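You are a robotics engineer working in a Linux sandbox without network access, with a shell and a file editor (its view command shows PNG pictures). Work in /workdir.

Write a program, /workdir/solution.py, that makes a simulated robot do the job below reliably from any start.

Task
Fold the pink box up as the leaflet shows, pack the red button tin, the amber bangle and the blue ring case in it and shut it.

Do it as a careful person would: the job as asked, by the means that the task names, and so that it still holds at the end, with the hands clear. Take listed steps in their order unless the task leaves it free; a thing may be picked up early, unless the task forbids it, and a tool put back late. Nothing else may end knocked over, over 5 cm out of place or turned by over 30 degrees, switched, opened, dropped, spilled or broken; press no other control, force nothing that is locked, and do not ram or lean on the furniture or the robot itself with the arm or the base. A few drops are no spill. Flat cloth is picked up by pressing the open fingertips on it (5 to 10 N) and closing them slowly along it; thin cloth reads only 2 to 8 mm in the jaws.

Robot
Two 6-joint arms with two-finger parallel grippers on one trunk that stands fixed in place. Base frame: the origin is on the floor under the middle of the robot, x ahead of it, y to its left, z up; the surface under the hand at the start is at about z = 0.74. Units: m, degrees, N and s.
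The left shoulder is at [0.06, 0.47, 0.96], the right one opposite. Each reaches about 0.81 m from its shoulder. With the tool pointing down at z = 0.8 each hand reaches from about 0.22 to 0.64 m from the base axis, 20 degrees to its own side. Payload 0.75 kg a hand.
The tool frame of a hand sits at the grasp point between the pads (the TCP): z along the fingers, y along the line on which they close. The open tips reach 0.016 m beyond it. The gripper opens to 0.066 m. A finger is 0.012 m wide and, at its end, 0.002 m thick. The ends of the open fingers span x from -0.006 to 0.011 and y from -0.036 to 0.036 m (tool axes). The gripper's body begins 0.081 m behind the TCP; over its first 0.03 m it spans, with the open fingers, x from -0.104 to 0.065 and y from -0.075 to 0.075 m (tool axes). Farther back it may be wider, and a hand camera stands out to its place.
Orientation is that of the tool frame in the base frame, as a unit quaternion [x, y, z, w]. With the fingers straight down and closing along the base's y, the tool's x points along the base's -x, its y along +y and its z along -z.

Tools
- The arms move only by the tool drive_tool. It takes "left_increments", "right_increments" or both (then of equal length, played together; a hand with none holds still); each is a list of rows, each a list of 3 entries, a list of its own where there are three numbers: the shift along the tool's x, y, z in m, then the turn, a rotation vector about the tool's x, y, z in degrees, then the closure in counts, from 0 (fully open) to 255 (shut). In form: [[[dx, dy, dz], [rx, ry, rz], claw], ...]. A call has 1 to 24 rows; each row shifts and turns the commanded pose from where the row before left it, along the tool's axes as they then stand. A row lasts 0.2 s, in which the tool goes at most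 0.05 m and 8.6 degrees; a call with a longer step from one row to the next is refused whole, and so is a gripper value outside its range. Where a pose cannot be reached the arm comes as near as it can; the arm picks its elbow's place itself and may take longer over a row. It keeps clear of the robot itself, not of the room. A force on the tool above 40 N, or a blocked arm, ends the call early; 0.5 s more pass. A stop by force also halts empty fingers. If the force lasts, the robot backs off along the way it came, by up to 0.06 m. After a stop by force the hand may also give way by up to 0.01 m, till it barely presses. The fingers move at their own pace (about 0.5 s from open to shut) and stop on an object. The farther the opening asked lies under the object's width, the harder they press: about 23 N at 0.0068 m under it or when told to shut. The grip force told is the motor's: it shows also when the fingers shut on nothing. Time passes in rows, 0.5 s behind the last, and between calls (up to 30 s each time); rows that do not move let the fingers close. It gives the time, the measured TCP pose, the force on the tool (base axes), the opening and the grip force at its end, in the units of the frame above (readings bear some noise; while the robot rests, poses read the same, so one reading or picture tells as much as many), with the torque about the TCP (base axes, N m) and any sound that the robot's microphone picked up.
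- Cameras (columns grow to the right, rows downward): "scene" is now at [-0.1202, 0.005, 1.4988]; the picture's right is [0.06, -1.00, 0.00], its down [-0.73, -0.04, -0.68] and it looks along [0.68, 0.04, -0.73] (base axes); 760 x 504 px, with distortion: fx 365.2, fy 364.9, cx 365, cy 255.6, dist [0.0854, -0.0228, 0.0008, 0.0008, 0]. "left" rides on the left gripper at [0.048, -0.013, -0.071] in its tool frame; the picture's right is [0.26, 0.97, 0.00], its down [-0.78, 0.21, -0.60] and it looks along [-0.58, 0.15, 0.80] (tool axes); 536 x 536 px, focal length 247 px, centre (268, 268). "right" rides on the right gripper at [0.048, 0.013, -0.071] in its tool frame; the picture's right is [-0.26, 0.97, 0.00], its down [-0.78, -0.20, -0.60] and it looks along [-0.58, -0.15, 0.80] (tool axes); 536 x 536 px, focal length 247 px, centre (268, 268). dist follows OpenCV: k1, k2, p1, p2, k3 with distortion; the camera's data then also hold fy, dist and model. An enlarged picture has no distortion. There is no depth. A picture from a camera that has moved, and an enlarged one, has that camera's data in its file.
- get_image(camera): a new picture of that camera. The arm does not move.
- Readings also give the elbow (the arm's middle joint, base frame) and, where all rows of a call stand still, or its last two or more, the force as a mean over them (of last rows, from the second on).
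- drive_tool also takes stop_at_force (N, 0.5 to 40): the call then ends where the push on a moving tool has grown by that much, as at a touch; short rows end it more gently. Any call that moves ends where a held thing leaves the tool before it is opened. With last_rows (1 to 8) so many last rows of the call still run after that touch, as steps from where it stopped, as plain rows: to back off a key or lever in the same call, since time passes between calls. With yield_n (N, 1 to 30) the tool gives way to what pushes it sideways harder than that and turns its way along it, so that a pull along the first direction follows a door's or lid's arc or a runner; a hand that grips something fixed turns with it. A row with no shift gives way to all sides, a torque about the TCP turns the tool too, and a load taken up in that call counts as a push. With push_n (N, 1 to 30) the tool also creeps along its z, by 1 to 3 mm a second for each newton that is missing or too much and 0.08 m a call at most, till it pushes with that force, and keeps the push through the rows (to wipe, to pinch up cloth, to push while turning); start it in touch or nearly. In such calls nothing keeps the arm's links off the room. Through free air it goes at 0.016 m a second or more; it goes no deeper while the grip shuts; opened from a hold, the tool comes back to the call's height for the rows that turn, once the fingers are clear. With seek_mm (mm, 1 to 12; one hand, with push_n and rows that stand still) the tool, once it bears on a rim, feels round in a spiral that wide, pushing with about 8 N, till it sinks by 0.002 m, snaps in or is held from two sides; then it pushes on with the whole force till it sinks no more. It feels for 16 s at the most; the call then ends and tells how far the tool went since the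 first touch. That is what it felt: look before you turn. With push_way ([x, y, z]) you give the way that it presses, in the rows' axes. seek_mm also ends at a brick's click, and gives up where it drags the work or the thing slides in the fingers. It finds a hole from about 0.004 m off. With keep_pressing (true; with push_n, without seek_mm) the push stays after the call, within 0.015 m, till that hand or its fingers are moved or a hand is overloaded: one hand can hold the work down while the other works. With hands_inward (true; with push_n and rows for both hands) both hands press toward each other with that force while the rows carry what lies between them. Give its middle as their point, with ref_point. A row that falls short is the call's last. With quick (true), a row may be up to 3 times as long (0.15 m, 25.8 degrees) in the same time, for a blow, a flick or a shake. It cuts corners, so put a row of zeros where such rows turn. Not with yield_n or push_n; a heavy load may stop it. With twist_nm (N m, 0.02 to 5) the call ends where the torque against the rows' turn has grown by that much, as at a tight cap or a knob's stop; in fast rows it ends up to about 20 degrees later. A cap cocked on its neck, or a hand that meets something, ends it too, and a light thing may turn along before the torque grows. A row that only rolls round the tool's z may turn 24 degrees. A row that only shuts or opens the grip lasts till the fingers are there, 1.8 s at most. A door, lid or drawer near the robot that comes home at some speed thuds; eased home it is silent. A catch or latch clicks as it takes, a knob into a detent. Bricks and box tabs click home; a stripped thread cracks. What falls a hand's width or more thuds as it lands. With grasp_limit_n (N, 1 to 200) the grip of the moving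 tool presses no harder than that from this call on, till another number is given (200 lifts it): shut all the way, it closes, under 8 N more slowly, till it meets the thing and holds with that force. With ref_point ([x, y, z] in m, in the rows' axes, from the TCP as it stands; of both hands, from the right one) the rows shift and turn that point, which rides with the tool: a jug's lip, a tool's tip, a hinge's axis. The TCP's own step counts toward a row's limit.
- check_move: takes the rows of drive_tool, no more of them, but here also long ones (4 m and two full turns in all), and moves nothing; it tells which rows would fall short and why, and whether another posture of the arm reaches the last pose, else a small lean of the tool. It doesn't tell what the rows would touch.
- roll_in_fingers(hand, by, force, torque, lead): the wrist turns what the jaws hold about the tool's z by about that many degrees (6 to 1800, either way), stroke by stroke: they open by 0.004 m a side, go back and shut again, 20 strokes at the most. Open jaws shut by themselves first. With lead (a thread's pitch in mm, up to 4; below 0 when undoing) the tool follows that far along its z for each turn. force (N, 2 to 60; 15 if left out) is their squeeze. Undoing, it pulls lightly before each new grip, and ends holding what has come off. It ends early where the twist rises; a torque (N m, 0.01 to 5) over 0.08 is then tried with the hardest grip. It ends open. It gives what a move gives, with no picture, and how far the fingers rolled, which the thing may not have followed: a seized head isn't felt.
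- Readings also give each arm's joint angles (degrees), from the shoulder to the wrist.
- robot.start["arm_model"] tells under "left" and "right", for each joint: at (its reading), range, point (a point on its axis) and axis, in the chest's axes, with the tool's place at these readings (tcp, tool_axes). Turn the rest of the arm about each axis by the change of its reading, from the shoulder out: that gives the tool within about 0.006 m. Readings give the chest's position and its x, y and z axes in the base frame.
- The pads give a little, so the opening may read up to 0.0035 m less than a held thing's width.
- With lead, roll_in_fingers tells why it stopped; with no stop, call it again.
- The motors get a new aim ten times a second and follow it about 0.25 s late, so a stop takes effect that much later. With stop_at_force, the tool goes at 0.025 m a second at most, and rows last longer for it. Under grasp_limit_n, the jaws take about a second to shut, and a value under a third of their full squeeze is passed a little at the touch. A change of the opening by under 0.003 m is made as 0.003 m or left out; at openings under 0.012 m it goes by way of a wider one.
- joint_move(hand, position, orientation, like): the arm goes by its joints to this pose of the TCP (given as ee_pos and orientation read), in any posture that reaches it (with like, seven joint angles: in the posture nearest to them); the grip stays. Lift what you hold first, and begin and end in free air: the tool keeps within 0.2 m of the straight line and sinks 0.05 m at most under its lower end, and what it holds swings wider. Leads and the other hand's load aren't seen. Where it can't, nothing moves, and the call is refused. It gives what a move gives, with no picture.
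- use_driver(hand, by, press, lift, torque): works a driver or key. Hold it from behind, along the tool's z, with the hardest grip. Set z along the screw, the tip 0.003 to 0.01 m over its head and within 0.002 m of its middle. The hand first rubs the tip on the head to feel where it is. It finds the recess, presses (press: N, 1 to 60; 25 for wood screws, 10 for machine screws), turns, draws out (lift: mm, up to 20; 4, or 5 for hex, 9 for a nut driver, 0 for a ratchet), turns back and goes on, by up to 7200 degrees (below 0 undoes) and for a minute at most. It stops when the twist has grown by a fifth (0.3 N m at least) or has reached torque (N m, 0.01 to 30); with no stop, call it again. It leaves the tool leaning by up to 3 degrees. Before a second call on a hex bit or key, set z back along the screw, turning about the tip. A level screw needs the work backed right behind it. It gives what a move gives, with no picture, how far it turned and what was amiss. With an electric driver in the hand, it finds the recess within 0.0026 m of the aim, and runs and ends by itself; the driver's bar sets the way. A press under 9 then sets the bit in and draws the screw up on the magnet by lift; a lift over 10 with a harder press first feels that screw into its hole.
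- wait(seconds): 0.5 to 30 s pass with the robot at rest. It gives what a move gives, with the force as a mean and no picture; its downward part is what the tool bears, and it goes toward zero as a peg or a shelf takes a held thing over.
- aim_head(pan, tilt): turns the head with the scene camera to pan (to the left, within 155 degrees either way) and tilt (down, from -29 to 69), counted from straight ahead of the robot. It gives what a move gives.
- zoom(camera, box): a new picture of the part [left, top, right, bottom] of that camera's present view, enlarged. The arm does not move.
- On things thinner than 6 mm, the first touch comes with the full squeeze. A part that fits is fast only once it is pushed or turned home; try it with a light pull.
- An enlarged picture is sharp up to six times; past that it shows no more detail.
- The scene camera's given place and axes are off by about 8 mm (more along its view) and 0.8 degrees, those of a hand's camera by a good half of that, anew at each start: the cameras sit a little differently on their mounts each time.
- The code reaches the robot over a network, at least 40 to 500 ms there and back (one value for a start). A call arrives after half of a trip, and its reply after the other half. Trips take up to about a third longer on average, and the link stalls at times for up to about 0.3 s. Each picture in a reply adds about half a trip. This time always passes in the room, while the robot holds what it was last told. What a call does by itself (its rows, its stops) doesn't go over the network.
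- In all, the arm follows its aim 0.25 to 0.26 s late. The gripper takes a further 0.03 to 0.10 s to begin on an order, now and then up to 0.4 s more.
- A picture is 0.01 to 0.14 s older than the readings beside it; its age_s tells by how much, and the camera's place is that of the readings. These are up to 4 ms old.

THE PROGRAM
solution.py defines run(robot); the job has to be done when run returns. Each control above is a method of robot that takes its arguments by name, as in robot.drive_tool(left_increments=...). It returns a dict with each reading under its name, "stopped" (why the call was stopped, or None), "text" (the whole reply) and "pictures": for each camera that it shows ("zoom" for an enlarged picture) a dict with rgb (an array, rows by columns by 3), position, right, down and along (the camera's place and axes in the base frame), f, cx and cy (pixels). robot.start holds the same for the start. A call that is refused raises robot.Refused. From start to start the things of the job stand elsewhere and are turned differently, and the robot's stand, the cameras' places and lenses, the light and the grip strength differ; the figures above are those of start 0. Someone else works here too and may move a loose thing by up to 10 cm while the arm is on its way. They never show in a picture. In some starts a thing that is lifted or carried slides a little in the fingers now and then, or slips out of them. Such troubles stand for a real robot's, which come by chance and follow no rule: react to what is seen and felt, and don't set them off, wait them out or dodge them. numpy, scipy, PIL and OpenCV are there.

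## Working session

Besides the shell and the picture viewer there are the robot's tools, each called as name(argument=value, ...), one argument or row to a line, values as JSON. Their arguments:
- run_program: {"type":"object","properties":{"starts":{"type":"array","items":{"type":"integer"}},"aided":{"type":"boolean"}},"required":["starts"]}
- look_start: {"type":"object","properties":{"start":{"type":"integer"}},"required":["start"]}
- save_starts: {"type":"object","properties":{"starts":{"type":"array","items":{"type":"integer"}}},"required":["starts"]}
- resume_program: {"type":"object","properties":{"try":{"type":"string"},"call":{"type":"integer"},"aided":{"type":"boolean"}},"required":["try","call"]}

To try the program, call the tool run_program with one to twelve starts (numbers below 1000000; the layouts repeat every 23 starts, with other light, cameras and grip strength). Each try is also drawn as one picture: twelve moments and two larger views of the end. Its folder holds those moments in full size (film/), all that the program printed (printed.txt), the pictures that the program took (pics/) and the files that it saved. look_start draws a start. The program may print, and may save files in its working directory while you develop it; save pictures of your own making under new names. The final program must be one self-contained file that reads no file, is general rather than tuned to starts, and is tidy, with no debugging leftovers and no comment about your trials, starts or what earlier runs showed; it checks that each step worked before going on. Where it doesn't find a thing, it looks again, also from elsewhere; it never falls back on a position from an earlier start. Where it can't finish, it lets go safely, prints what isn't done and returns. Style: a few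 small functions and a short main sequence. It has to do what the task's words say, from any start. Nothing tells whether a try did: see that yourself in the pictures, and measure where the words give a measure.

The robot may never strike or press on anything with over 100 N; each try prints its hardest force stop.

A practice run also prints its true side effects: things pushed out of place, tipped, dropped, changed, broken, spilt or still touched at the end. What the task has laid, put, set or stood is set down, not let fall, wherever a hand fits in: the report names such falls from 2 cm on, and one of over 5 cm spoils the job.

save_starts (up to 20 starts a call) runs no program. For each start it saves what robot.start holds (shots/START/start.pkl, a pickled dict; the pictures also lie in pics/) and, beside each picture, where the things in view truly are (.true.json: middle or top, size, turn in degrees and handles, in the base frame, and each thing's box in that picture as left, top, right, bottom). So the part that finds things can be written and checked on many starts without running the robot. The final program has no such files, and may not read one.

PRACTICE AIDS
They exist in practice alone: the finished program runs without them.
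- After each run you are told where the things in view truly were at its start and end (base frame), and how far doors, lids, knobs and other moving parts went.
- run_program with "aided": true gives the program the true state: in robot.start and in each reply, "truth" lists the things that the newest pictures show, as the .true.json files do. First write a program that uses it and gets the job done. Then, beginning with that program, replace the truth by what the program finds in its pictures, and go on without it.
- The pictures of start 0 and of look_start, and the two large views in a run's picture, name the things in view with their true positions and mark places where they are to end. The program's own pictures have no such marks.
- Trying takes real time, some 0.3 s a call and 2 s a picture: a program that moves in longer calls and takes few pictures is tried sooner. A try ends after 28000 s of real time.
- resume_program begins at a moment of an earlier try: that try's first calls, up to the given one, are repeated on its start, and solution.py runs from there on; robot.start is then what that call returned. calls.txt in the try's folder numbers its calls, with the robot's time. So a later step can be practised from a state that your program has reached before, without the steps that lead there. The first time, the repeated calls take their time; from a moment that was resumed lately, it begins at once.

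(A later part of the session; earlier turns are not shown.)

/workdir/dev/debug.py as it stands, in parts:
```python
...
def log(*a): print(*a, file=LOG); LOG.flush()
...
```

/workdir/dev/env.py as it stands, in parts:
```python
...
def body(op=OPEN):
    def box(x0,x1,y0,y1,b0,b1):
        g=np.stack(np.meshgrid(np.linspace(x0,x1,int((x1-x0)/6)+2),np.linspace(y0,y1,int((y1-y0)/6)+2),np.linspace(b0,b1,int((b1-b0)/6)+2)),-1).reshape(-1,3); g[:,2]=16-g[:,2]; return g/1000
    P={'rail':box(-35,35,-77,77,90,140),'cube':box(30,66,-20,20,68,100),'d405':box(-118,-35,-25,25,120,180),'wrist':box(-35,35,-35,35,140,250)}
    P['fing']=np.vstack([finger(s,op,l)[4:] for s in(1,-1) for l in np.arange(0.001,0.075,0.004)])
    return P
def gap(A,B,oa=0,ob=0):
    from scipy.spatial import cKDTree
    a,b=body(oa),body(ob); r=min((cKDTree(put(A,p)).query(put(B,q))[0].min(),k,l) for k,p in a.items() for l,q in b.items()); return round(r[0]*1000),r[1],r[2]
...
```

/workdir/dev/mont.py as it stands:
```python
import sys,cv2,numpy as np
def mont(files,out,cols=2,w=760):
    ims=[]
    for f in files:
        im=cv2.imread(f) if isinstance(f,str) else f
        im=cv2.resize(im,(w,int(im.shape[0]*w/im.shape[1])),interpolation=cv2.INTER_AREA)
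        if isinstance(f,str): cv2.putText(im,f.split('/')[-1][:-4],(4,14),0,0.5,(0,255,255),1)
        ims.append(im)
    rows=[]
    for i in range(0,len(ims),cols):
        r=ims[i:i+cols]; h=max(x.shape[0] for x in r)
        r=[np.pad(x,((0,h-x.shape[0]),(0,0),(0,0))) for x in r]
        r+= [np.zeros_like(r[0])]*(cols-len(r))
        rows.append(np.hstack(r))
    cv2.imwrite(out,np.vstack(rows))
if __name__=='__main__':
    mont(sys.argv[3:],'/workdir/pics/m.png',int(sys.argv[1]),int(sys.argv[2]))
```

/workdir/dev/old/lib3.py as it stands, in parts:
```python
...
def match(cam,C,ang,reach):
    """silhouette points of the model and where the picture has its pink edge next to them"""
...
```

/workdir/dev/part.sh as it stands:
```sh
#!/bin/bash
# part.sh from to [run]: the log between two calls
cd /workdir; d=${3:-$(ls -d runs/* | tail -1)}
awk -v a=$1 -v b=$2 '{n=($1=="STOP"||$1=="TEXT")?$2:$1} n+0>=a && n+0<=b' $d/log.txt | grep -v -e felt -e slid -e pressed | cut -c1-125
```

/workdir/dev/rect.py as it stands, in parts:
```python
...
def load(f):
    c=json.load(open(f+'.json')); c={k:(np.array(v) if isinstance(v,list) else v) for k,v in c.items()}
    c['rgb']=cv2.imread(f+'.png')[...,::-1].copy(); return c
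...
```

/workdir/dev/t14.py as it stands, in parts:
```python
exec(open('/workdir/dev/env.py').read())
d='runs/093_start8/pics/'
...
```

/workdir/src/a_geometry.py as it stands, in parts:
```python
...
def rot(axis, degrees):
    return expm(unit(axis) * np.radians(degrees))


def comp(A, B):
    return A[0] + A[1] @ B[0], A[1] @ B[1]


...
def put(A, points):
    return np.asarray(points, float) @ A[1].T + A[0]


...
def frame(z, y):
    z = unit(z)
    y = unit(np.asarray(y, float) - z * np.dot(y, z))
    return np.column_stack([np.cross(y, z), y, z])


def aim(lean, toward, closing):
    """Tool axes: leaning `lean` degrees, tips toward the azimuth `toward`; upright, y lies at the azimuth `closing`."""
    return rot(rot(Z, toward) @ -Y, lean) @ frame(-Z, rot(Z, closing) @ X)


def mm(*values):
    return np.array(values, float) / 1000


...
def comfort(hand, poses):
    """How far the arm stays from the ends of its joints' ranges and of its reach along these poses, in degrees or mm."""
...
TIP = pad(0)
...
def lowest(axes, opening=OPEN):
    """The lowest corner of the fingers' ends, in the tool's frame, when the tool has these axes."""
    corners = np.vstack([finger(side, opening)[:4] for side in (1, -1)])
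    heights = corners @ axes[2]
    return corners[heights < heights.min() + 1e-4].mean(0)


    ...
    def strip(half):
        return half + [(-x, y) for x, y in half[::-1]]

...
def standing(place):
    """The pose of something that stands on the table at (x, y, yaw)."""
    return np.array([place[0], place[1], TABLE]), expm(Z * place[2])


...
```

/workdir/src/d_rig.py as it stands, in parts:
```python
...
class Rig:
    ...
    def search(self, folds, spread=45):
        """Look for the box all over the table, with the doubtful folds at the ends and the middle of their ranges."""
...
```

```bash
cd /workdir && ls -d runs/093* runs/087* && cat runs/093*/log.txt runs/087*/log.txt | grep measured | python3 -c "
import sys,re
import numpy as np
rows=[]
for l in sys.stdin:
    m=re.match(r'(\d+) measured (\d+) ([\d.]+) ([\d.]+)',l)
    errs=[abs(int(a)-int(b)) for a,b in re.findall(r'<\S+ (-?\d+)/(-?\d+)>',l)]
    b=re.search(r'box\[\s*(-?\d+)\s+(-?\d+)\s+(-?\d+)\](-?\d+)',l)
    rows.append((float(m[4]),int(m[2]),float(m[3]),max(errs+[0]),b.groups() if b else None,l.strip()[:130]))
rows.sort(key=lambda r:r[0])
print(len(rows))
for r in rows:
    if r[0]>0.008 or r[1]<200 or r[3]>9: print(r[0],r[1],r[2],r[3],r[5])
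" | cut -c1-170
```

```text
runs/087_start1
runs/087_start2
runs/087_start3
runs/087_start4
runs/093_start0
runs/093_start10
runs/093_start11
runs/093_start5
runs/093_start6
runs/093_start7
runs/093_start8
runs/093_start9Traceback (most recent call last):
  File "<string>", line 9, in <module>
    rows.append((float(m[4]),int(m[2]),float(m[3]),max(errs+[0]),b.groups() if b else None,l.strip()[:130]))
                       ~^^^
TypeError: 'NoneType' object is not subscriptable
```

```bash
cd /workdir && cat > dev/fitstats.py <<'E'
import sys,re,glob
import numpy as np
rows=[]
for d in sys.argv[1:]:
  for l in open(d+'/log.txt'):
    m=re.match(r'(\d+) measured (\d+) ([\d.]+) ([\d.]+)',l)
    if not m: continue
    errs=[abs(int(a)-int(b)) for a,b in re.findall(r'<[^>]*? (-?\d+)/(-?\d+)>',l)]
    rows.append((float(m[4]),int(m[2]),float(m[3]),max(errs+[0]),d[-7:],l.strip()[:120]))
rows.sort(key=lambda r:r[0])
print(len(rows))
for r in rows:
    if r[0]>0.008 or r[1]<200 or r[3]>9: print(r[3],r[4],r[5])
E
python3 dev/fitstats.py runs/093* | cut -c1-150
```

```text
563
1 _start0 814 measured 181 0.86 0.000 <lid 72/71> at[364 -33  -1]  box[ 3 -2  1]-0
2 _start0 816 measured 173 0.87 0.000 <lid 76/74> at[364 -33  -1]  box[ 3 -2  1]-0
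21 start10 438 measured 375 0.93 0.000 <front 52/52> <top 34/52> <inner 27/6> at[ 325 -118    0] top=52 front=52 nFE=91 near=58 fFE
23 start10 466 measured 334 0.94 0.000 <front 53/54> <top 34/52> <inner 25/2> at[ 328 -120    0] top=52 front=54 nFE=91 near=62 fFE
31 start10 492 measured 315 0.94 0.000 <front 58/58> <top 27/52> <inner 33/2> at[ 329 -119    1] top=52 front=58 nFE=91 near=62 fFE
11 start11 375 measured 331 0.91 0.000 <front 12/11> <top 42/51> <inner 12/1> at[ 323 -113    0]  box[-6 -3  1]0
1 start11 746 measured 175 0.86 0.000 <lid 74/73> at[365 -35   0]  box[-6 -4  1]-1
2 _start5 860 measured 161 0.86 0.000 <lid 74/72> at[362 -35   0]  box[-5  1  1]0
2 _start6 902 measured 199 0.82 0.000 <lid 54/52> <flap 46/47> at[361 -34   0]  box[ 2 -2  1]-1
3 _start6 905 measured 129 0.80 0.000 <lid 75/72> at[365 -33  -1]  box[ 1 -3  1]-1
20 _start7 774 measured 415 0.90 0.000 <lid 15/17> <back 45/65> <flap 56/46> at[365  -8   3] nBE=88 back=65 nW=79 lid=17 fBE=88 box
21 _start7 805 measured 403 0.90 0.000 <lid 16/18> <back 45/66> <flap 52/46> at[366 -21   1] nBE=88 back=66 lid=18 fBE=88 box[-6 -5
13 _start8 188 measured 268 0.86 0.000 <far 54/41> at[ 323 -156    0] far=41 box[-4 -2  1]-1
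2 start10 385 measured 322 0.95 0.012 <front 17/15> at[ 321 -118    0] far=86 box[-3 -1  1]-0
2 start10 386 measured 320 0.95 0.013 <front 17/15> <top -1/1> at[ 321 -118    0]  box[-3 -1  1]-0
5 start10 407 measured 327 0.95 0.017 <front 11/11> <top 53/48> at[ 323 -117    0]  box[-4 -1  1]-0
1 start10 408 measured 329 0.95 0.018 <front 12/11> <top 48/48> <inner 6/5> at[ 323 -117    0]  box[-4 -1  1]-0
1 start10 324 measured 314 0.87 0.023 <fBE 33/32> <fFE -5/-6> <far 85/85> at[ 467 -158  -64]  box[-3 -3  1]-0
0 start10 325 measured 318 0.87 0.023  at[ 467 -158  -64]  box[-3 -3  1]-0
0 start10 339 measured 326 0.97 0.023  at[ 335 -151   -1]  box[-3 -1  1]-0
7 start10 364 measured 327 0.96 0.024 <fBE 86/85> <fFE 92/85> <far 86/86> at[ 335 -151   -1] fFE=85 far=86 box[-4 -1  2]-0
1 start10 365 measured 324 0.96 0.024 <front 0/-1> at[ 334 -151   -1]  box[-3 -1  2]-0
0 _start7 819 measured 322 0.90 0.037  at[362 -42   0]  box[-6 -5  1]-1
36 _start5 144 measured 145 0.91 0.039 <far 112/76> at[ 355 -152   -2] far=76 box[-40   0   1]1
0 _start5 145 measured 147 0.91 0.039  at[ 354 -152   -1]  box[-39   0   1]0
0 _start7 817 measured 294 0.90 0.040  at[362 -43  -1] back=42 box[-6 -4  1]-0
30 _start5 199 measured 74 0.97 0.041 <near 0/30> at[ 427 -151   -8]  box[-30   3   1]7
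0 _start5 200 measured 73 0.97 0.041  at[ 427 -151   -8]  box[-30   3   1]7
0 _start5 153 measured 304 0.99 0.052  at[ 376 -149    0]  box[-3  1  1]0
0 _start5 155 measured 302 0.99 0.052  at[ 376 -148    0]  box[-3  0  1]0
0 _start5 163 measured 376 0.99 0.061  at[ 385 -147   -1] far=67 box[-2  0  1]0
0 _start5 165 measured 370 0.99 0.061  at[ 386 -147   -1]  box[-3  0  1]0
0 _start5 166 measured 374 0.99 0.061 <near -0/-0> at[ 386 -147   -1]  box[-3  0  1]0
0 _start5 168 measured 370 0.99 0.061 <near -0/-0> at[ 386 -147   -1]  box[-3  0  1]0
1 _start5 197 measured 292 0.99 0.064 <near 31/30> at[ 400 -148   -2] near=30 box[-3  0  1]1
0 _start5 202 measured 276 0.92 0.065  at[ 399 -148   -2]  box[-2  0  1]1
2 _start5 235 measured 273 0.97 0.071 <near 70/68> at[ 408 -149   -1] near=68 box[-3  0  1]0
0 _start5 238 measured 273 0.97 0.071  at[ 408 -149   -1]  box[-3  0  1]0
0 _start5 240 measured 272 0.97 0.071  at[ 408 -149   -1]  box[-3  0  1]0
3 _start5 322 measured 400 0.98 0.071 <nBE 86/85> <nFE 88/85> <near 88/86> at[ 381 -149   -1]  box[-4  0  1]0
2 _start5 237 measured 272 0.97 0.072 <near 70/68> at[ 408 -149   -1]  box[-3  0  1]0
2 _start5 270 measured 328 0.98 0.072 <near 84/82> at[ 382 -149    0]  box[-3  0  1]0
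1 _start5 286 measured 365 0.97 0.072 <near 86/85> at[ 382 -149   -1] near=85 nBE=-12 nFE=-12 box[-3  0  1]1
3 _start5 289 measured 381 0.97 0.072 <nBE -14/-12> <nFE -12/-12> <near 88/85> at[ 382 -149   -1]  box[-3  0  1]1
2 _start5 291 measured 385 0.97 0.072 <nBE -10/-12> <nFE -11/-12> <near 86/85> at[ 382 -149   -1]  box[-3  0  1]1
3 _start5 320 measured 401 0.98 0.072 <nBE 84/85> <nFE 88/85> <near 88/86> at[ 381 -149   -1] near=86 nFE=85 box[-4  0  1]0
0 _start5 248 measured 273 0.97 0.073  at[ 382 -149    0]  box[-3  1  1]-0
0 _start5 250 measured 273 0.97 0.073  at[ 382 -148    0]  box[-3  0  1]-0
2 _start5 268 measured 341 0.98 0.073 <near 84/82> at[ 382 -149    0] near=82 box[-3  0  1]0
1 _start5 288 measured 360 0.98 0.073 <near 86/85> at[ 382 -149   -1]  box[-3  0  1]1
0 _start9 835 measured 6 0.40 0.286  at[418   1  -8]  box[ 12 159   1]20
82 start10 322 measured 60 0.48 0.325 <fBE -0/32> <fFE 76/-6> <far 70/85> at[ 311 -142    0]  box[153 -19   1]-64
```

```bash
cd /workdir && dev/part.sh 120 205 runs/093_start5 | head -70; python3 dev/mont.py 2 600 runs/093_start5/fit_144.jpg runs/093_start5/fit_199.jpg runs/093_start5/fit_153.jpg runs/093_start5/fit_197.jpg
```

```text
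121 measured 320 0.93 0.000 <far 44/44> at[ 339 -150    0] far=44 box[-4 -1  1]-0 
128 wiped x2 r [116.8 -23.9   1.5] F[ 3.  2. 14.] op51/1 far=52 box[-3 -1  1]-0 
129 wiped x6 r [104.9 -24.6  12.3] F[ 4.  3. 16.] op40/0 far=79 box[-3 -1  1]-0 
130 wiped x2 r [ 90.8 -24.7  16.3] F[-0.  0. 22.] op29/0 far=104 box[-3 -1  1]-0 
131 wiped x-2 r [ 77.3 -24.1  12.8] F[-0. -2. 21.] op16/0 far=131 box[-3 -1  1]-0 
   STOP 132 stopped in row 5 (right hand): the held thing left the tool; the commanded pose is now the measured one
132 wiped x-2 r [ 77.5 -23.9  10.9] F[2. 1. 2.] op11/0 far=134 box[-3  0  1]-0 
133 held    far=132 box[-3 -1  1]-0 
144 measured 145 0.91 0.039 <far 112/76> at[ 355 -152   -2] far=76 box[-40   0   1]1 
145 measured 147 0.91 0.039  at[ 354 -152   -1]  box[-39   0   1]0 
153 measured 304 0.99 0.052  at[ 376 -149    0]  box[-3  1  1]0 
155 measured 302 0.99 0.052  at[ 376 -148    0]  box[-3  0  1]0 
163 measured 376 0.99 0.061  at[ 385 -147   -1] far=67 box[-2  0  1]0 
165 measured 370 0.99 0.061  at[ 386 -147   -1]  box[-3  0  1]0 
166 measured 374 0.99 0.061 <near -0/-0> at[ 386 -147   -1]  box[-3  0  1]0 
168 measured 370 0.99 0.061 <near -0/-0> at[ 386 -147   -1]  box[-3  0  1]0 
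176  b-3.6 x3 r [-133.7  -27.5   -2.5] F[ 3.  3. 17.] op65/10  box[ 1 -1  1]0 
178  b-3.6 x4 r [-134.2  -28.    -2.3] F[ 2.  2. 16.] op64/7  box[ 0 -1  1]0 
179  b-1.6 x6 r [-134.6  -29.2   -0.4] F[ 3.  3. 19.] op64/6 near=4.0 box[-1 -1  1]0 
180  b2.4 x7 r [-134.7  -30.     4. ] F[ 2.  2. 21.] op64/5 near=8.8 box[-1 -1  1]0 
181  b12.0 x6 r [-132.7  -30.2   14.1] F[ 0.  1. 22.] op63/7 near=20 box[-1 -2  1]0 
182  b21.0 x4 r [-129.2  -30.5   22.1] F[-2. -0. 23.] op62/4 near=30 box[-1 -2  1]0 
183  b30.0 x-1 r [-123.9  -30.5   30.5] F[-4. -1. 24.] op61/6 near=41 box[-1 -2  1]0 
184  b38.0 x-4 r [-118.   -30.7   36.4] F[-5. -2. 20.] op58/5 near=50 box[-1 -2  1]0 
185  b46.0 x-6 r [-112.8  -30.9   41. ] F[-7. -3. 18.] op55/5 near=58 box[-1 -2  1]0 
186 held     box[ 0 -1  1]0 
   STOP 187 stopped in row 1 (right hand): the held thing left the tool; the commanded pose is now the measured one
197 measured 292 0.99 0.064 <near 31/30> at[ 400 -148   -2] near=30 box[-3  0  1]1 
199 measured 74 0.97 0.041 <near 0/30> at[ 427 -151   -8]  box[-30   3   1]7 
200 measured 73 0.97 0.041  at[ 427 -151   -8]  box[-30   3   1]7 
202 measured 276 0.92 0.065  at[ 399 -148   -2]  box[-2  0  1]1 
```

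View /workdir/pics/m.png

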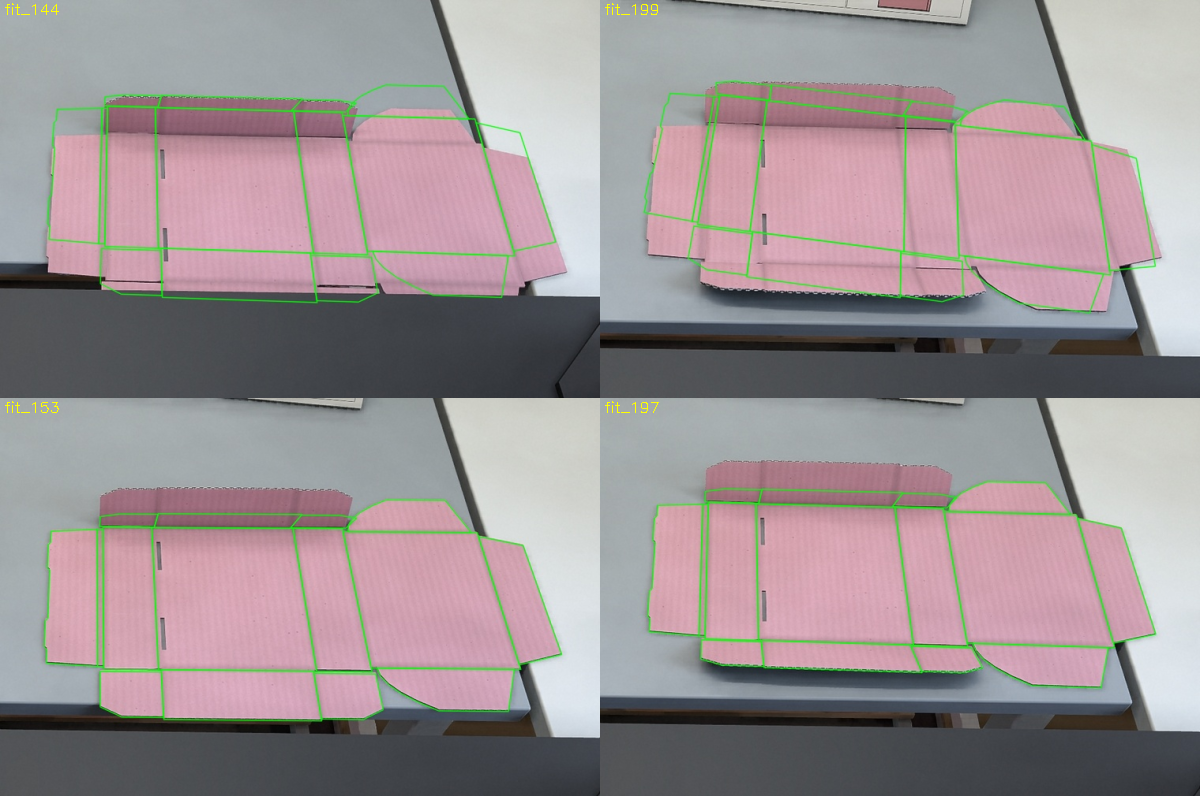

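```bash
cd /workdir && grep -h -B1 -A1 "hold" runs/093_start*/log.txt | grep -e hold -e TEXT | cut -c1-120 | awk 'NR<=40' ; cat > dev/t15.py <<'E'
exec(open('/workdir/dev/env.py').read())
def at(box,point,axes,of): return comp(box,(np.asarray(point,float)-axes@of,axes))
def ears(box,s):
    out=[]
    for e in(1,-1):
        def pose(angle,flip):
            way=rot(Z,s*e*angle)@(e*Y); return at(box,mm(s*86.3,e*72.7,36)+0.036*way,frame(-Z,flip*np.cross(Z,way)),TIP)
        turns=np.linspace(-10,150,9)
        flip=max((1,-1),key=lambda f:comfort('right',[pose(a,f) for a in turns]))
        out+=[pose(a,flip) for a in turns]; print(e,flip,comfort('right',[pose(a,flip) for a in turns]))
    return out
box=standing([0.33,-0.15,0]); E=ears(box,1)
res=[]
for u,lean,toward,closing in [(-58,30,-69,150)]+list(product((-58,-45,-30),(25,30,35),(-69,-82,-95),(90,120,150,180))):
    axes=aim(lean,toward,closing); A=at(box,mm(u,167,2),axes,lowest(axes,0))
    P=np.vstack([put(A,p) for p in body(0).values()]); low=P[P[:,2]<0.86]
    res.append((min(gap(A,B,0,0.034) for B in E[:9:2]),round(low[:,0].min()*1000),round(P[:,0].min()*1000),round(comfort('left',[A])),u,lean,toward,closing))
print(res[0])
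for r in sorted(res,key=lambda r:-min(r[0][0],r[1]-185))[:14]: print(r)
E
python3 dev/t15.py
```

```text
295 hold    l [ 56.8 169.    1. ] F[-1.  0. 14.] op0/18  box[ 3 -2  1]0 
333 hold    l [-61.7 171.    1. ] F[-1.  4. 15.] op0/18  box[ 2 -1  1]-0 
385 hold    r [ -2.1 -52.9   0.2] F[-2. -2. 21.] op0/16  box[ 3 -1  1]-1 
408 hold    r [ -2.5 -52.9   0.1] F[-3. -5. 19.] op0/17  box[ 3 -1  1]0 
792 hold    l [-1.1 71.5 54.6] F[-2.  2. 20.] op0/18  box[ 2 -1  1]-1 
255 hold    l [ 56.7 170.7   1. ] F[-2.  3. 18.] op0/20  box[-3 -2  1]-1 
   TEXT 293 left hand out of reach, approached as far as the arm can: row 1 (row 1: the arm would meet the robot's body;
293 hold    l [-58.4 164.7   9.8] F[ 1. -1.  1.] op0/21  box[-3 -2  1]-0 
341 hold    l [-60.5 168.6   1.2] F[ 2. -3. 13.] op0/22  box[-3 -1  1]-0 
388 hold    r [  0.7 -50.4  -0.3] F[-6. -6. 21.] op0/23  box[-3 -1  1]-0 
410 hold    r [ -0.4 -49.8  -0. ] F[-6. -5. 20.] op0/23  box[-3 -1  1]-0 
440 hold    r [ -0.6 -49.6  -0. ] F[-3. -0. 21.] op0/23  box[-3 -2  1]-0 
468 hold    r [ -1.6 -49.1  -0.1] F[-4. -4. 18.] op0/21  box[-4 -1  1]-0 
261 hold    l [ 56.8 170.2   0.6] F[-1.  3. 17.] op0/26  box[-6 -5  1]-1 
303 hold    l [-59.4 170.1   0.5] F[ 3. -2. 10.] op0/26  box[-7 -4  1]-1 
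355 hold    r [ -1.9 -51.6   0.5] F[-6. -5. 22.] op0/25  box[-6 -4  1]-1 
377 hold    r [ -2.  -46.2   0.6] F[-2. -0. 18.] op0/26  box[-6 -3  1]0 
723 hold    l [-0.9 74.8 53. ] F[-2.  3. 20.] op0/26  box[-6 -4  1]-1 
294 hold    l [ 56.9 168.7   2.1] F[-4.  2. 14.] op0/25  box[-3  0  1]1 
338 hold    l [-60.3 171.3   0.9] F[-1.  3. 15.] op0/26  box[-4  0  1]0 
393 hold    r [ -0.2 -48.7  -0. ] F[-5. -7. 27.] op0/26  box[-4  0  1]0 
415 hold    r [  0.6 -48.4   0. ] F[-4. -2. 23.] op0/26  box[-4  0  1]1 
447 hold    r [ -0.2 -50.2   0.1] F[-4. -5. 19.] op0/26  box[-4  0  1]1 
838 hold    l [-1.3 72.  55.2] F[-3.  4. 22.] op0/26  box[-4  1  1]0 
350 hold    l [ 56.2 169.5   0.1] F[ 0. -1. 15.] op0/26  box[ 2 -3  1]-1 
387 hold    l [-63.  170.9  -0.7] F[-0.  2. 13.] op0/25  box[ 2 -3  1]-1 
440 hold    r [ -1.5 -49.7  -0.5] F[-5. -5. 24.] op0/26  box[ 2 -2  1]-1 
462 hold    r [ -2.5 -50.6  -0.5] F[-7. -7. 25.] op0/26  box[ 2 -2  1]-1 
883 hold    l [-1.8 73.7 53.4] F[-3.  2. 19.] op0/26  box[ 2 -2  1]-1 
306 hold    l [ 57.7 169.4   1.9] F[-1. -0. 15.] op0/25  box[-8 -5  1]-1 
   TEXT 343 left hand out of reach, approached as far as the arm can: row 3 (row 3: the arm would meet the robot's body;
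343 hold    l [-59.8 171.3   1.3] F[ 1. -0.  5.] op0/26  box[-8 -5  1]-0 
395 hold    r [ -1.5 -50.6  -0.2] F[-1. -2. 17.] op0/26  box[-8 -5  1]-1 
417 hold    r [ -1.3 -50.9  -0.1] F[-2. -1. 15.] op0/26  box[-8 -5  1]-0 
748 hold    l [ 0.4 71.2 55.4] F[-2.  2. 20.] op0/27  box[-6 -5  1]-0 
789 hold    l [-1.8 70.5 55.4] F[-2.  1. 21.] op0/25 top=86 inner=93 box[-6 -5  1]-1 
821 hold    l [-1.5 71.1 55.4] F[-4.  3. 23.] op0/22  box[-6 -5  1]-1 
329 hold    l [ 57.3 169.8   1.6] F[-0.  0. 14.] op0/26  box[-1 -3  1]-1 
365 hold    l [-61.3 171.3   0.1] F[ 1.  0. 12.] op0/26  box[-1 -2  1]-1 
412 hold    r [ -0.4 -49.7   0.3] F[-4. -3. 19.] op0/26  box[ 0 -2  1]-1 
1 -1 16.835287098906775
-1 -1 35.50387100840965
((36, 'rail', 'cube'), 165, 165, -3, -58, 30, -69, 150)
((31, 'rail', 'cube'), 219, 219, 4, -45, 35, -82, 90)
((28, 'rail', 'cube'), 221, 220, -4, -30, 35, -69, 90)
((26, 'rail', 'cube'), 220, 220, 13, -45, 35, -95, 90)
((28, 'rail', 'cube'), 210, 210, 13, -45, 35, -95, 180)
((25, 'rail', 'cube'), 214, 213, 5, -30, 35, -82, 180)
((27, 'rail', 'cube'), 209, 209, -2, -45, 30, -69, 90)
((22, 'rail', 'rail'), 208, 208, 9, -58, 25, -82, 90)
((22, 'rail', 'cube'), 207, 207, 15, -58, 25, -95, 90)
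((29, 'rail', 'cube'), 207, 207, 4, -58, 30, -82, 90)
((27, 'rail', 'cube'), 207, 207, 12, -58, 30, -95, 90)
((34, 'rail', 'cube'), 207, 207, 12, -58, 35, -95, 90)
((25, 'rail', 'cube'), 207, 207, 12, -58, 35, -95, 120)
((22, 'rail', 'cube'), 225, 225, 14, -30, 35, -95, 180)
((38, 'rail', 'cube'), 206, 206, 3, -58, 35, -82, 90)
```

```bash
cd /workdir && cat >> dev/t15.py <<'E'
print()
for s,x in((1,0.33),(-1,0.385)):
    box=standing([x,-0.15,0]); E=ears(box,s)
    for u,lean,toward,closing in [(-58*s,30,-82+13*s,150),(-58*s,35,-90,90),(-58*s,35,-95,90),(-58*s,38,-92,90),(-58*s,35,-100,90)]:
        axes=aim(lean,toward,closing); A=at(box,mm(u,167,2),axes,lowest(axes,0))
        P=np.vstack([put(A,p) for p in body(0).values()])
        print(min(gap(A,B,0,0.034) for B in E[:9]),round(P[:,0].min()*1000),round(P[:,2].min()*1000),round(put(A,body(0)['rail'])[:,2].min()*1000),round(comfort('left',[A,(A[0]+0.1*Z,A[1])])),u,lean,toward,closing)
E
python3 dev/t15.py | tail -14
```

```text
1 -1 16.835287098906775
-1 -1 35.50387100840965
(35, 'rail', 'rail') 165 743 780 -3 -58 30 -69 150
(34, 'rail', 'rail') 209 743 773 9 -58 35 -90 90
(33, 'rail', 'cube') 207 743 771 12 -58 35 -95 90
(40, 'rail', 'cube') 206 743 766 11 -58 38 -92 90
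(28, 'rail', 'cube') 211 743 770 16 -58 35 -100 90
1 1 28.944457328322187
-1 1 26.098688331792488
(32, 'cube', 'd405') 364 743 789 17 58 30 -95 150
(2, 'rail', 'd405') 380 743 773 19 58 35 -90 90
(2, 'rail', 'd405') 378 743 771 18 58 35 -95 90
(3, 'rail', 'd405') 377 743 766 19 58 38 -92 90
(4, 'rail', 'd405') 382 743 770 17 58 35 -100 90
```

```bash
cd /workdir && ls shots | sort -n | tr '\n' ' '; ls shots/5 shots/5/pics; python3 - <<'E'
import json,glob
for s in range(12):
    f=glob.glob(f'/workdir/shots/{s}/pics/*scene*.true.json')
    if not f: continue
    T=json.load(open(f[0])); T=T if isinstance(T,list) else T.get('things',T)
    o=[]
    for t in T:
        if t['name'].startswith('pink box ') : continue
        c=t.get('centre') or t.get('top') or t.get('middle')
        o.append(f"{t['name'][-10:]}({c[0]*1000:.0f},{c[1]*1000:.0f})"+(f"[{','.join(str(round(v*1000)) for v in t['size'])}]{t.get('yaw',0):.0f}" if t['name'] not in('amber bangle','red button tin','blue ring case') and 'size' in t else ''))
    print(s,' '.join(o))
E
```

```text
0 1 2 3 4 5 6 7 8 9 10 11 shots/5:
pics
start.pkl

shots/5/pics:
000_left.json
000_left.png
000_left.true.json
000_right.json
000_right.png
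000_right.true.json
000_scene.json
000_scene.png
000_scene.true.json
0 pink box(363,-201)[172,151,2]-179 button tin(335,90) ber bangle(491,152)  ring case(355,227)
1 pink box(304,-15)[172,151,2]-170 button tin(305,264) ber bangle(473,141)  ring case(476,233) ge t-shirt(340,435)[189,229,21]-89 ue t-shirt(343,439)[189,229,21]-91
2 pink box(380,-98)[172,151,2]170 button tin(357,232) ber bangle(568,209)  ring case(435,226) ge t-shirt(390,435)[189,229,21]-89 ue t-shirt(393,439)[189,229,21]-91
3 pink box(356,-45)[172,151,2]-170 button tin(507,164) ber bangle(285,196)  ring case(370,267)
4 pink box(416,-112)[172,151,2]-175 button tin(416,146) ber bangle(574,64)  ring case(323,212)
5 pink box(416,-16)[172,151,2]178 button tin(443,259) ber bangle(560,279)  ring case(590,191) ge t-shirt(440,485)[189,229,21]-89 ue t-shirt(443,489)[189,229,21]-91
6 pink box(276,52)[172,151,2]168 button tin(515,299) ber bangle(297,304)  ring case(402,322) ge t-shirt(340,485)[189,229,21]-89 ue t-shirt(343,489)[189,229,21]-91
7 pink box(395,-124)[172,151,2]153 button tin(482,183) ber bangle(603,213)  ring case(323,161)
8 pink box(379,-226)[172,151,2]172 button tin(475,165) ber bangle(492,82)  ring case(333,42) ge t-shirt(390,335)[189,229,21]-89 ue t-shirt(393,339)[189,229,21]-91
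9 pink box(479,-169)[172,151,2]-150 button tin(591,23) ber bangle(391,115)  ring case(587,188)
10 pink box(334,-114)[172,151,2]170 button tin(309,134) ber bangle(544,180)  ring case(415,179) ge t-shirt(390,435)[189,229,21]-89 ue t-shirt(393,439)[189,229,21]-91
11 pink box(398,-1)[172,151,2]150 button tin(265,164) ber bangle(626,319)  ring case(347,337)
```

```bash
cd /workdir && python3 - <<'E'
import cv2,numpy as np
ims=[cv2.imread(f'shots/{s}/pics/000_scene.png')[110:400,110:620] for s in range(12)]
for s,i in enumerate(ims): cv2.putText(i,str(s),(5,20),0,0.7,(0,255,255),2)
cv2.imwrite('pics/m.png',np.vstack([np.hstack(ims[r*3:r*3+3]) for r in range(4)]))
E
dev/part.sh 22 75 runs/093_start8; dev/part.sh 680 900 runs/093_start9 | head -60
```

```text
23 spotted amber bangle [488  83   7   0] err[-4.  1.] 12 tilt0  box[-1 -4  1]-1 
25 over amber bangle [490  82 -10   0] err[-2.  0.] -5 tilt0  box[-1 -4  1]-1 
28 picked  l [ 81.5 341.3  -0.3] F[ 1. -0.  0.] op0/19  box[-1 -4  1]-1 
28 TROUBLE the amber bangle is not in the fingers  box[-1 -4  1]-1 
33 spotted amber bangle [435   4   4   0] err[-2.  1.] 8 tilt0  box[-1 -4  1]-1 
35 over amber bangle [436   4  -2   0] err[-1.  1.] 2 tilt0  box[-1 -4  1]-1 
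38 picked  l [ 21.9 259.2  -0.5] F[ 1. -0.  2.] op4/17  box[-1 -4  1]-1 
40 set     l [-72.4 434.3   6.8] F[-0. -1.  2.] op4/17  box[-1 -4  1]-1 
44 spotted amber bangle [357 192  59   0] err[-4. -1.] -24 tilt0  box[-1 -4  1]-1 
45 spotted red button tin [470 165  32   0] err[-5.  0.] -45 tilt0  box[-1 -4  1]-1 
46 spotted blue ring case [336  43  32  -1] err[3. 1.] 6 tilt0  box[-1 -4  1]-1 
48 over blue ring case [333  43  28  -3] err[-0.  1.] 2 tilt0  box[-1 -4  1]-1 
52 picked  l [-80.9 259.6   4.3] F[-1.  1.  3.] op44/16  box[-1 -4  1]-1 
54 set     l [108.3 591.4   7.8] F[-0.  0.  0.] op44/16  box[-1 -4  1]-1 
58 spotted blue ring case [552 350  33  -1] err[-9.  1.] 2 tilt0  box[-1 -4  1]-1 
59 measured 469 0.99 0.000  at[ 380 -222   -7]  box[-1 -4  1]-1 
60 measured 469 0.99 0.000  at[ 380 -222   -7]  box[-1 -4  1]-1 
68 measured 369 0.96 0.000  at[ 349 -157   -1]  box[ 0 -3  1]-1 
70 looked 238  box[ 0 -3  1]-1 
72 looked 181  box[ 0 -3  1]-1 
74 looked 168  box[ 0 -3  1]-1 
680 measured 473 0.97 0.000 <flap 59/58> at[343 -10   0] flap=58 box[-1  2  1]-0 
681 measured 470 0.97 0.000  at[343 -10   0]  box[-1  2  1]-0 
692 measured 470 0.97 0.000  at[349  28   0]  box[-1  3  1]-0 
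693 measured 475 0.97 0.000  at[349  28   0]  box[-1  3  1]-0 
694 spotted amber bangle [400 192   4   0] err[ 1. -4.] -44 tilt0  box[-1  3  1]-0 
696 over amber bangle [400 193  64   0] err[ 1. -3.] 16 tilt0  box[-1  3  1]-0 
699 picked  l [ 49.7 192.1   5.1] F[-1.  1.  4.] op3/24  box[-1  3  1]-0 
701 set     l [-1.8 -5.6  7. ] F[-0. -0.  1.] op3/24  box[-1  3  1]-0 
705 measured 472 0.95 0.000  at[349  28   0]  box[-1  3  1]-0 
706 spotted amber bangle [352  -4   1   0] err[ 4. -3.] 44 tilt0  box[-1  3  1]-0 
707 measured 470 0.95 0.000  at[349  28   0]  box[-1  3  1]-0 
708 spotted red button tin [590  20  -2   0] err[-1. -3.] 29 tilt0  box[-1  3  1]-0 
712 over red button tin [592  20  -1  -1] err[ 1. -3.] 30 tilt0  box[-1  3  1]-0 
718 picked  l [264.2  -1.   31. ] F[ 4.  2. 17.] op0/14 top=93 inner=86 box[17  2 54]1 38
718 TROUBLE the red button tin is not in the fingers  box[17  2 54]1 38
725 measured 461 0.95 0.000  at[359  30  -2]  box[0 3 1]-0 
726 spotted red button tin [590  20  -2   0] err[-1. -3.] 29 tilt0  box[0 3 1]-0 
730 over red button tin [592  20  -5  -1] err[ 1. -3.] 26 tilt0  box[0 3 1]-0 
736 picked  l [248.3  -3.8  37.3] F[ 1.  1. 24.] op0/16 top=95 box[10  0 33]-0 22
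736 TROUBLE the red button tin is not in the fingers  box[10  0 33]-0 22
742 measured 453 0.94 0.000  at[377  33  -6]  box[1 2 1]-0 
743 spotted red button tin [590  20  -2   0] err[-1. -3.] 29 tilt0  box[1 2 1]-0 
747 over red button tin [592  19  25  -1] err[ 1. -4.] -34 tilt0  box[1 2 1]-0 
753 picked  l [222.7  -2.3  42.1] F[-9.  6. 28.] op0/19  box[ 25 -13   1]-1 
753 TROUBLE the red button tin is not in the fingers  box[ 25 -13   1]-1 
760 measured 453 0.95 0.000  at[402  18  -8]  box[0 2 1]-0 
761 spotted red button tin [590  20  -2   0] err[-1. -3.] 29 tilt0  box[0 2 1]-0 
765 over red button tin [592  20  -1  -1] err[ 1. -3.] 30 tilt0  box[0 2 1]-0 
771 picked  l [195.6  17.   40. ] F[-8.  5. 30.] op0/12  box[ 21 -16   1]-1 
771 TROUBLE the red button tin is not in the fingers  box[ 21 -16   1]-1 
778 measured 453 0.95 0.000  at[423   0  -9]  box[0 2 1]-0 
779 spotted red button tin [590  20  -2   0] err[-1. -3.] 29 tilt0  box[0 2 1]-0 
783 over red button tin [592  19  -4  -1] err[ 1. -4.] 27 tilt0  box[0 2 1]-0 
789 picked  l [166.1  48.4   5.6] F[-3.  3.  1.] op50/17  box[-4  2  1]1 
   STOP 793 stopped in row 6 (left hand): the force on the tool passed its limit at 40 N (the readings are from after the 
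793 TROUBLE an arm met something  box[-4  2  1]1 
804 measured 449 0.95 0.000  at[418   0  -8]  box[1 2 1]-0 
805 spotted red button tin [574 342  33   0] err[ 0. -6.] -33 tilt0  box[1 2 1]-0 
806 measured 446 0.95 0.000  at[418   0  -8]  box[1 2 1]-0 
807 spotted blue ring case [585 265 -28   0] err[-1. -6.] -2 tilt0  box[1 2 1]-0 
809 over blue ring case [588 268 -25  -1] err[ 2. -3.] 1 tilt0  box[1 2 1]-0 
813 picked  l [131.7 288.4   5.2] F[ 0. -1.  5.] op44/16  box[1 2 1]-0 
   TEXT 815 left hand out of reach, approached as far as the arm can: row 4 (row 4: joint 2 at its end (1 is at the shoulder)
815 set     l [33.8 25.4 28.4] F[ 4. -4. -1.] op44/16  box[1 2 1]-0 
   TEXT 818 left hand out of reach, approached as far as the arm can: row 1 (row 1: the arm is stretched; short by 0.015 m an
821 measured 444 0.92 0.000  at[418   1  -8]  box[1 2 1]-0 
822 spotted blue ring case [461  21  73  -1] err[ 7. -4.] -8 tilt0  box[1 2 1]-0 
823 measured 449 0.92 0.000  at[418   1  -8]  box[1 2 1]-0 
824 spotted amber bangle [474 -40  25   0] err[ 3. -4.] -13 tilt0  box[1 2 1]-0 
826 over amber bangle [471 -40  28  -1] err[ 0. -4.] -10 tilt0  box[1 2 1]-0 
829 picked  l [ 33.6 -38.7   6.3] F[0. 0. 4.] op5/21  box[2 2 1]-0 
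831 set     l [ 17.9 185.3  31.1] F[-8.  3. 26.] op5/21  box[ 19 149   1]20 
835 measured 6 0.40 0.286  at[418   1  -8]  box[ 12 159   1]20 
837 measured 442 0.91 0.000  at[429 156  12]  box[1 4 1]-0 
842 spotted amber bangle [494 208  -1   0] err[19.  0.] 44 tilt34  box[1 4 1]-0 
844 over amber bangle [478 200  36  -2] err[ 3. -8.] -9 tilt34  box[1 4 1]-0 
846 over amber bangle none  box[1 4 1]-0 
846 TROUBLE the amber bangle has moved  box[1 4 1]-0 
851 measured 441 0.91 0.000  at[429 156  12]  box[1 4 1]-0 
856 spotted amber bangle [495 208  14   0] err[20.  0.] -31 tilt34  box[1 4 1]-0 
```

View /workdir/pics/m.png

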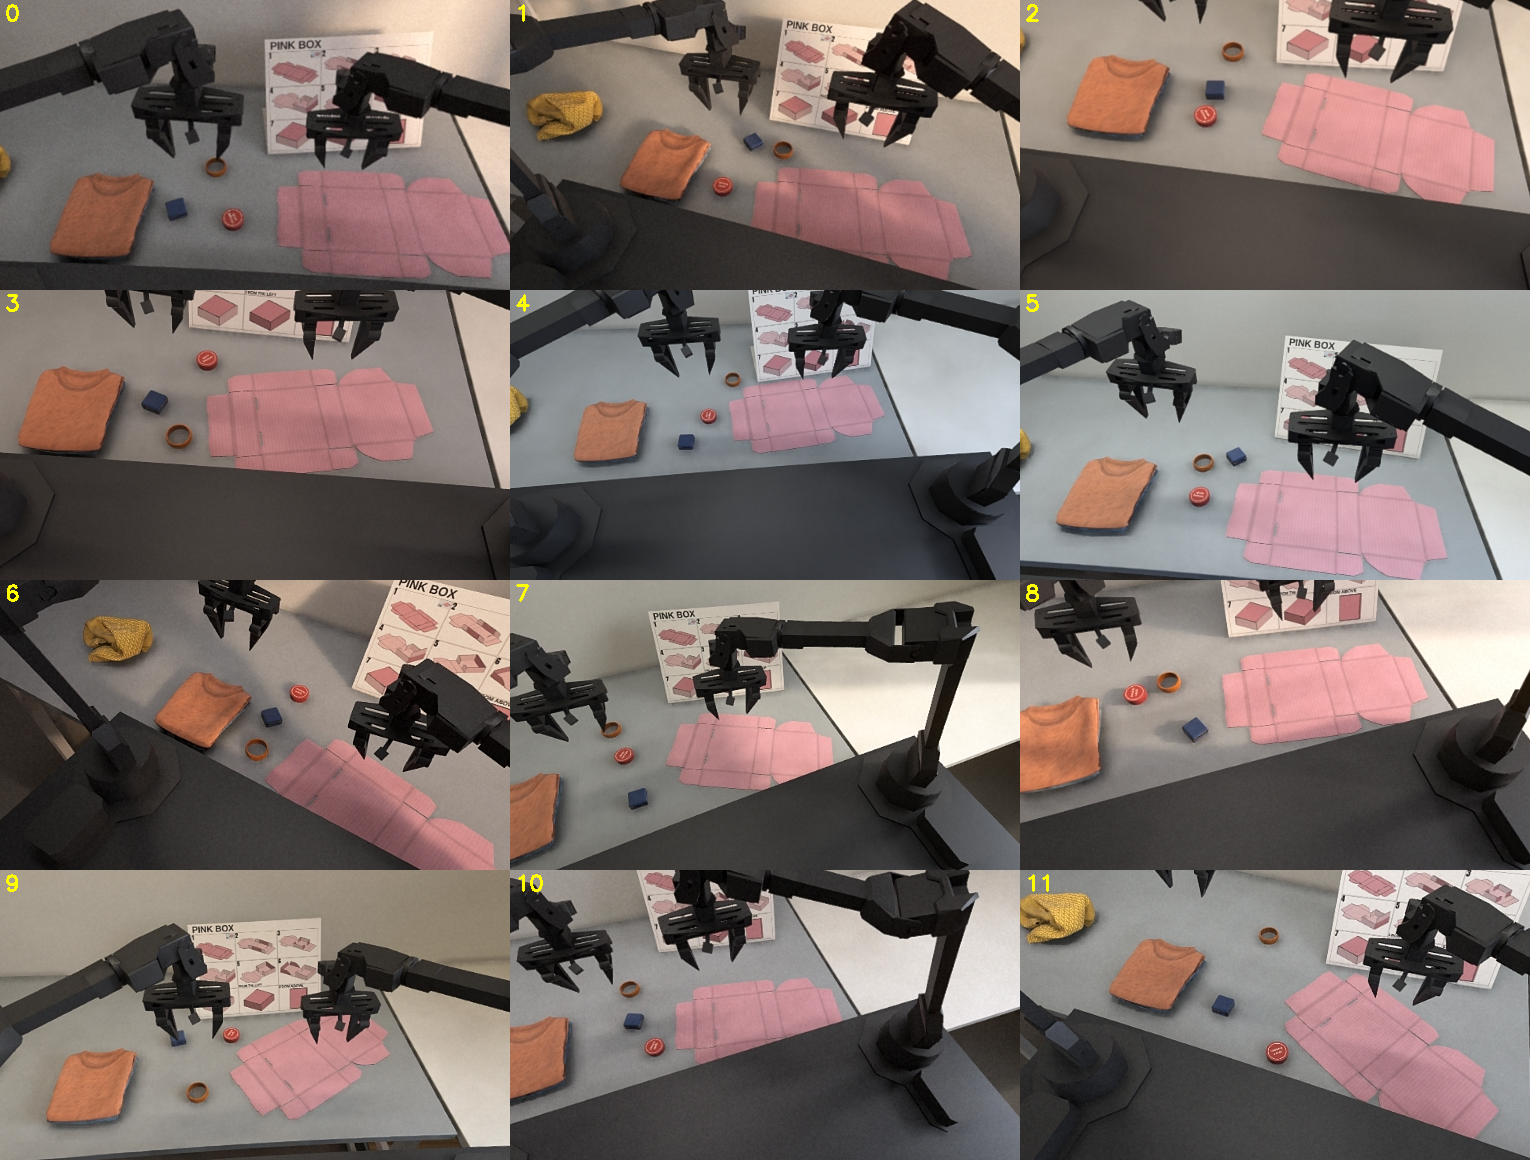

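```bash
cd /workdir && dev/part.sh 681 900 runs/093_start8 | head -24; ls runs/093_start8/pics | tail -30 | tr '\n' ' '; grep -c "has moved\|not in the fingers" runs/09[0-3]*/log.txt runs/087*/log.txt; grep -h "measured.*<[nf]W" runs/093_start*/log.txt | sed 's/.*<\([nf]W [^>]*\)>.*/\1/' | tr '\n' ';' | cut -c1-1500
```

```text
681 measured 409 0.96 0.000 <flap 51/49> at[348  -8   0] flap=49 box[ 2 -2  1]-1 
682 measured 410 0.96 0.000  at[348  -8   0]  box[ 2 -2  1]-1 
693 measured 406 0.96 0.000  at[352  31   0]  box[ 1 -2  1]-1 
694 measured 395 0.96 0.000  at[352  31   0]  box[ 1 -2  1]-1 
695 spotted amber bangle [358 192  28   0] err[-3. -1.] 35 tilt0  box[ 1 -2  1]-1 
697 over amber bangle none  box[ 1 -2  1]-1 
697 TROUBLE the amber bangle has moved  box[ 1 -2  1]-1 
702 measured 396 0.96 0.000  at[352  31   0]  box[ 1 -2  1]-1 
703 spotted amber bangle [358 192  58   0] err[-3. -1.] -25 tilt0  box[ 1 -2  1]-1 
705 over amber bangle none  box[ 1 -2  1]-1 
705 TROUBLE the amber bangle has moved  box[ 1 -2  1]-1 
710 measured 399 0.96 0.000  at[352  31   0]  box[ 1 -2  1]-1 
711 spotted amber bangle [358 192  -2   0] err[-3. -1.] 5 tilt0  box[ 1 -2  1]-1 
713 over amber bangle none  box[ 1 -2  1]-1 
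713 TROUBLE the amber bangle has moved  box[ 1 -2  1]-1 
718 measured 388 0.96 0.000  at[352  31   0]  box[ 1 -2  1]-1 
719 spotted amber bangle [358 192 -10   0] err[-3. -1.] -3 tilt0  box[ 1 -2  1]-1 
721 over amber bangle none  box[ 1 -2  1]-1 
721 TROUBLE the amber bangle has moved  box[ 1 -2  1]-1 
726 measured 395 0.96 0.000  at[352  31   0]  box[ 1 -2  1]-1 
727 spotted amber bangle [358 192  28   0] err[-3. -1.] 35 tilt0  box[ 1 -2  1]-1 
729 over amber bangle none  box[ 1 -2  1]-1 
729 TROUBLE the amber bangle has moved  box[ 1 -2  1]-1 
734 measured 396 0.96 0.000  at[352  31   0]  box[ 1 -2  1]-1 
817_left.json 817_left.png 819_left.json 819_left.png 831_zoom.json 831_zoom.png 832_zoom.json 832_zoom.png 833_zoom.json 833_zoom.png 834_zoom.json 834_zoom.png 836_left.json 836_left.png 842_zoom.json 842_zoom.png 843_zoom.json 843_zoom.png 845_left.json 845_left.png 850_zoom.json 850_zoom.png 851_zoom.json 851_zoom.png 853_left.json 853_left.png 858_zoom.json 858_zoom.png 859_zoom.json 859_zoom.png runs/090_start2/log.txt:0
runs/091_start2/log.txt:0
runs/092_start2/log.txt:0
runs/093_start0/log.txt:0
runs/093_start10/log.txt:0
runs/093_start11/log.txt:0
runs/093_start5/log.txt:0
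runs/093_start6/log.txt:0
runs/093_start7/log.txt:0
runs/093_start8/log.txt:9
runs/093_start9/log.txt:6
runs/087_start1/log.txt:1
runs/087_start2/log.txt:0
runs/087_start3/log.txt:0
runs/087_start4/log.txt:1
nW 0/0;nW 25/23;nW 47/45;nW 82/79;nW 86/84;fW -0/0;fW 13/13;fW 39/46;fW 95/94;nW 1/0;nW 29/26;nW 53/51;nW 92/89;fW 0/0;fW 12/11;fW 38/39;fW 94/94;nW -0/0;nW 2/3;nW 28/27;nW 50/49;nW 92/90;fW 0/0;fW 6/5;fW 35/34;fW 88/88;nW 0/0;nW 0/0;nW 30/28;nW 54/53;nW 82/80;nW 94/92;fW 0/0;fW 7/7;fW 34/33;fW 93/93;nW 1/0;nW 9/8;nW 34/33;nW 84/82;fW 0/0;fW 5/5;fW 34/33;fW 93/93;nW 1/0;nW 32/30;nW 47/46;nW 92/90;fW -0/0;fW 11/10;fW 37/40;fW 94/94;nW 0/0;nW 0/0;nW 25/24;nW 49/48;nW 92/90;fW 0/0;fW 13/12;fW 39/43;fW 95/95;
```

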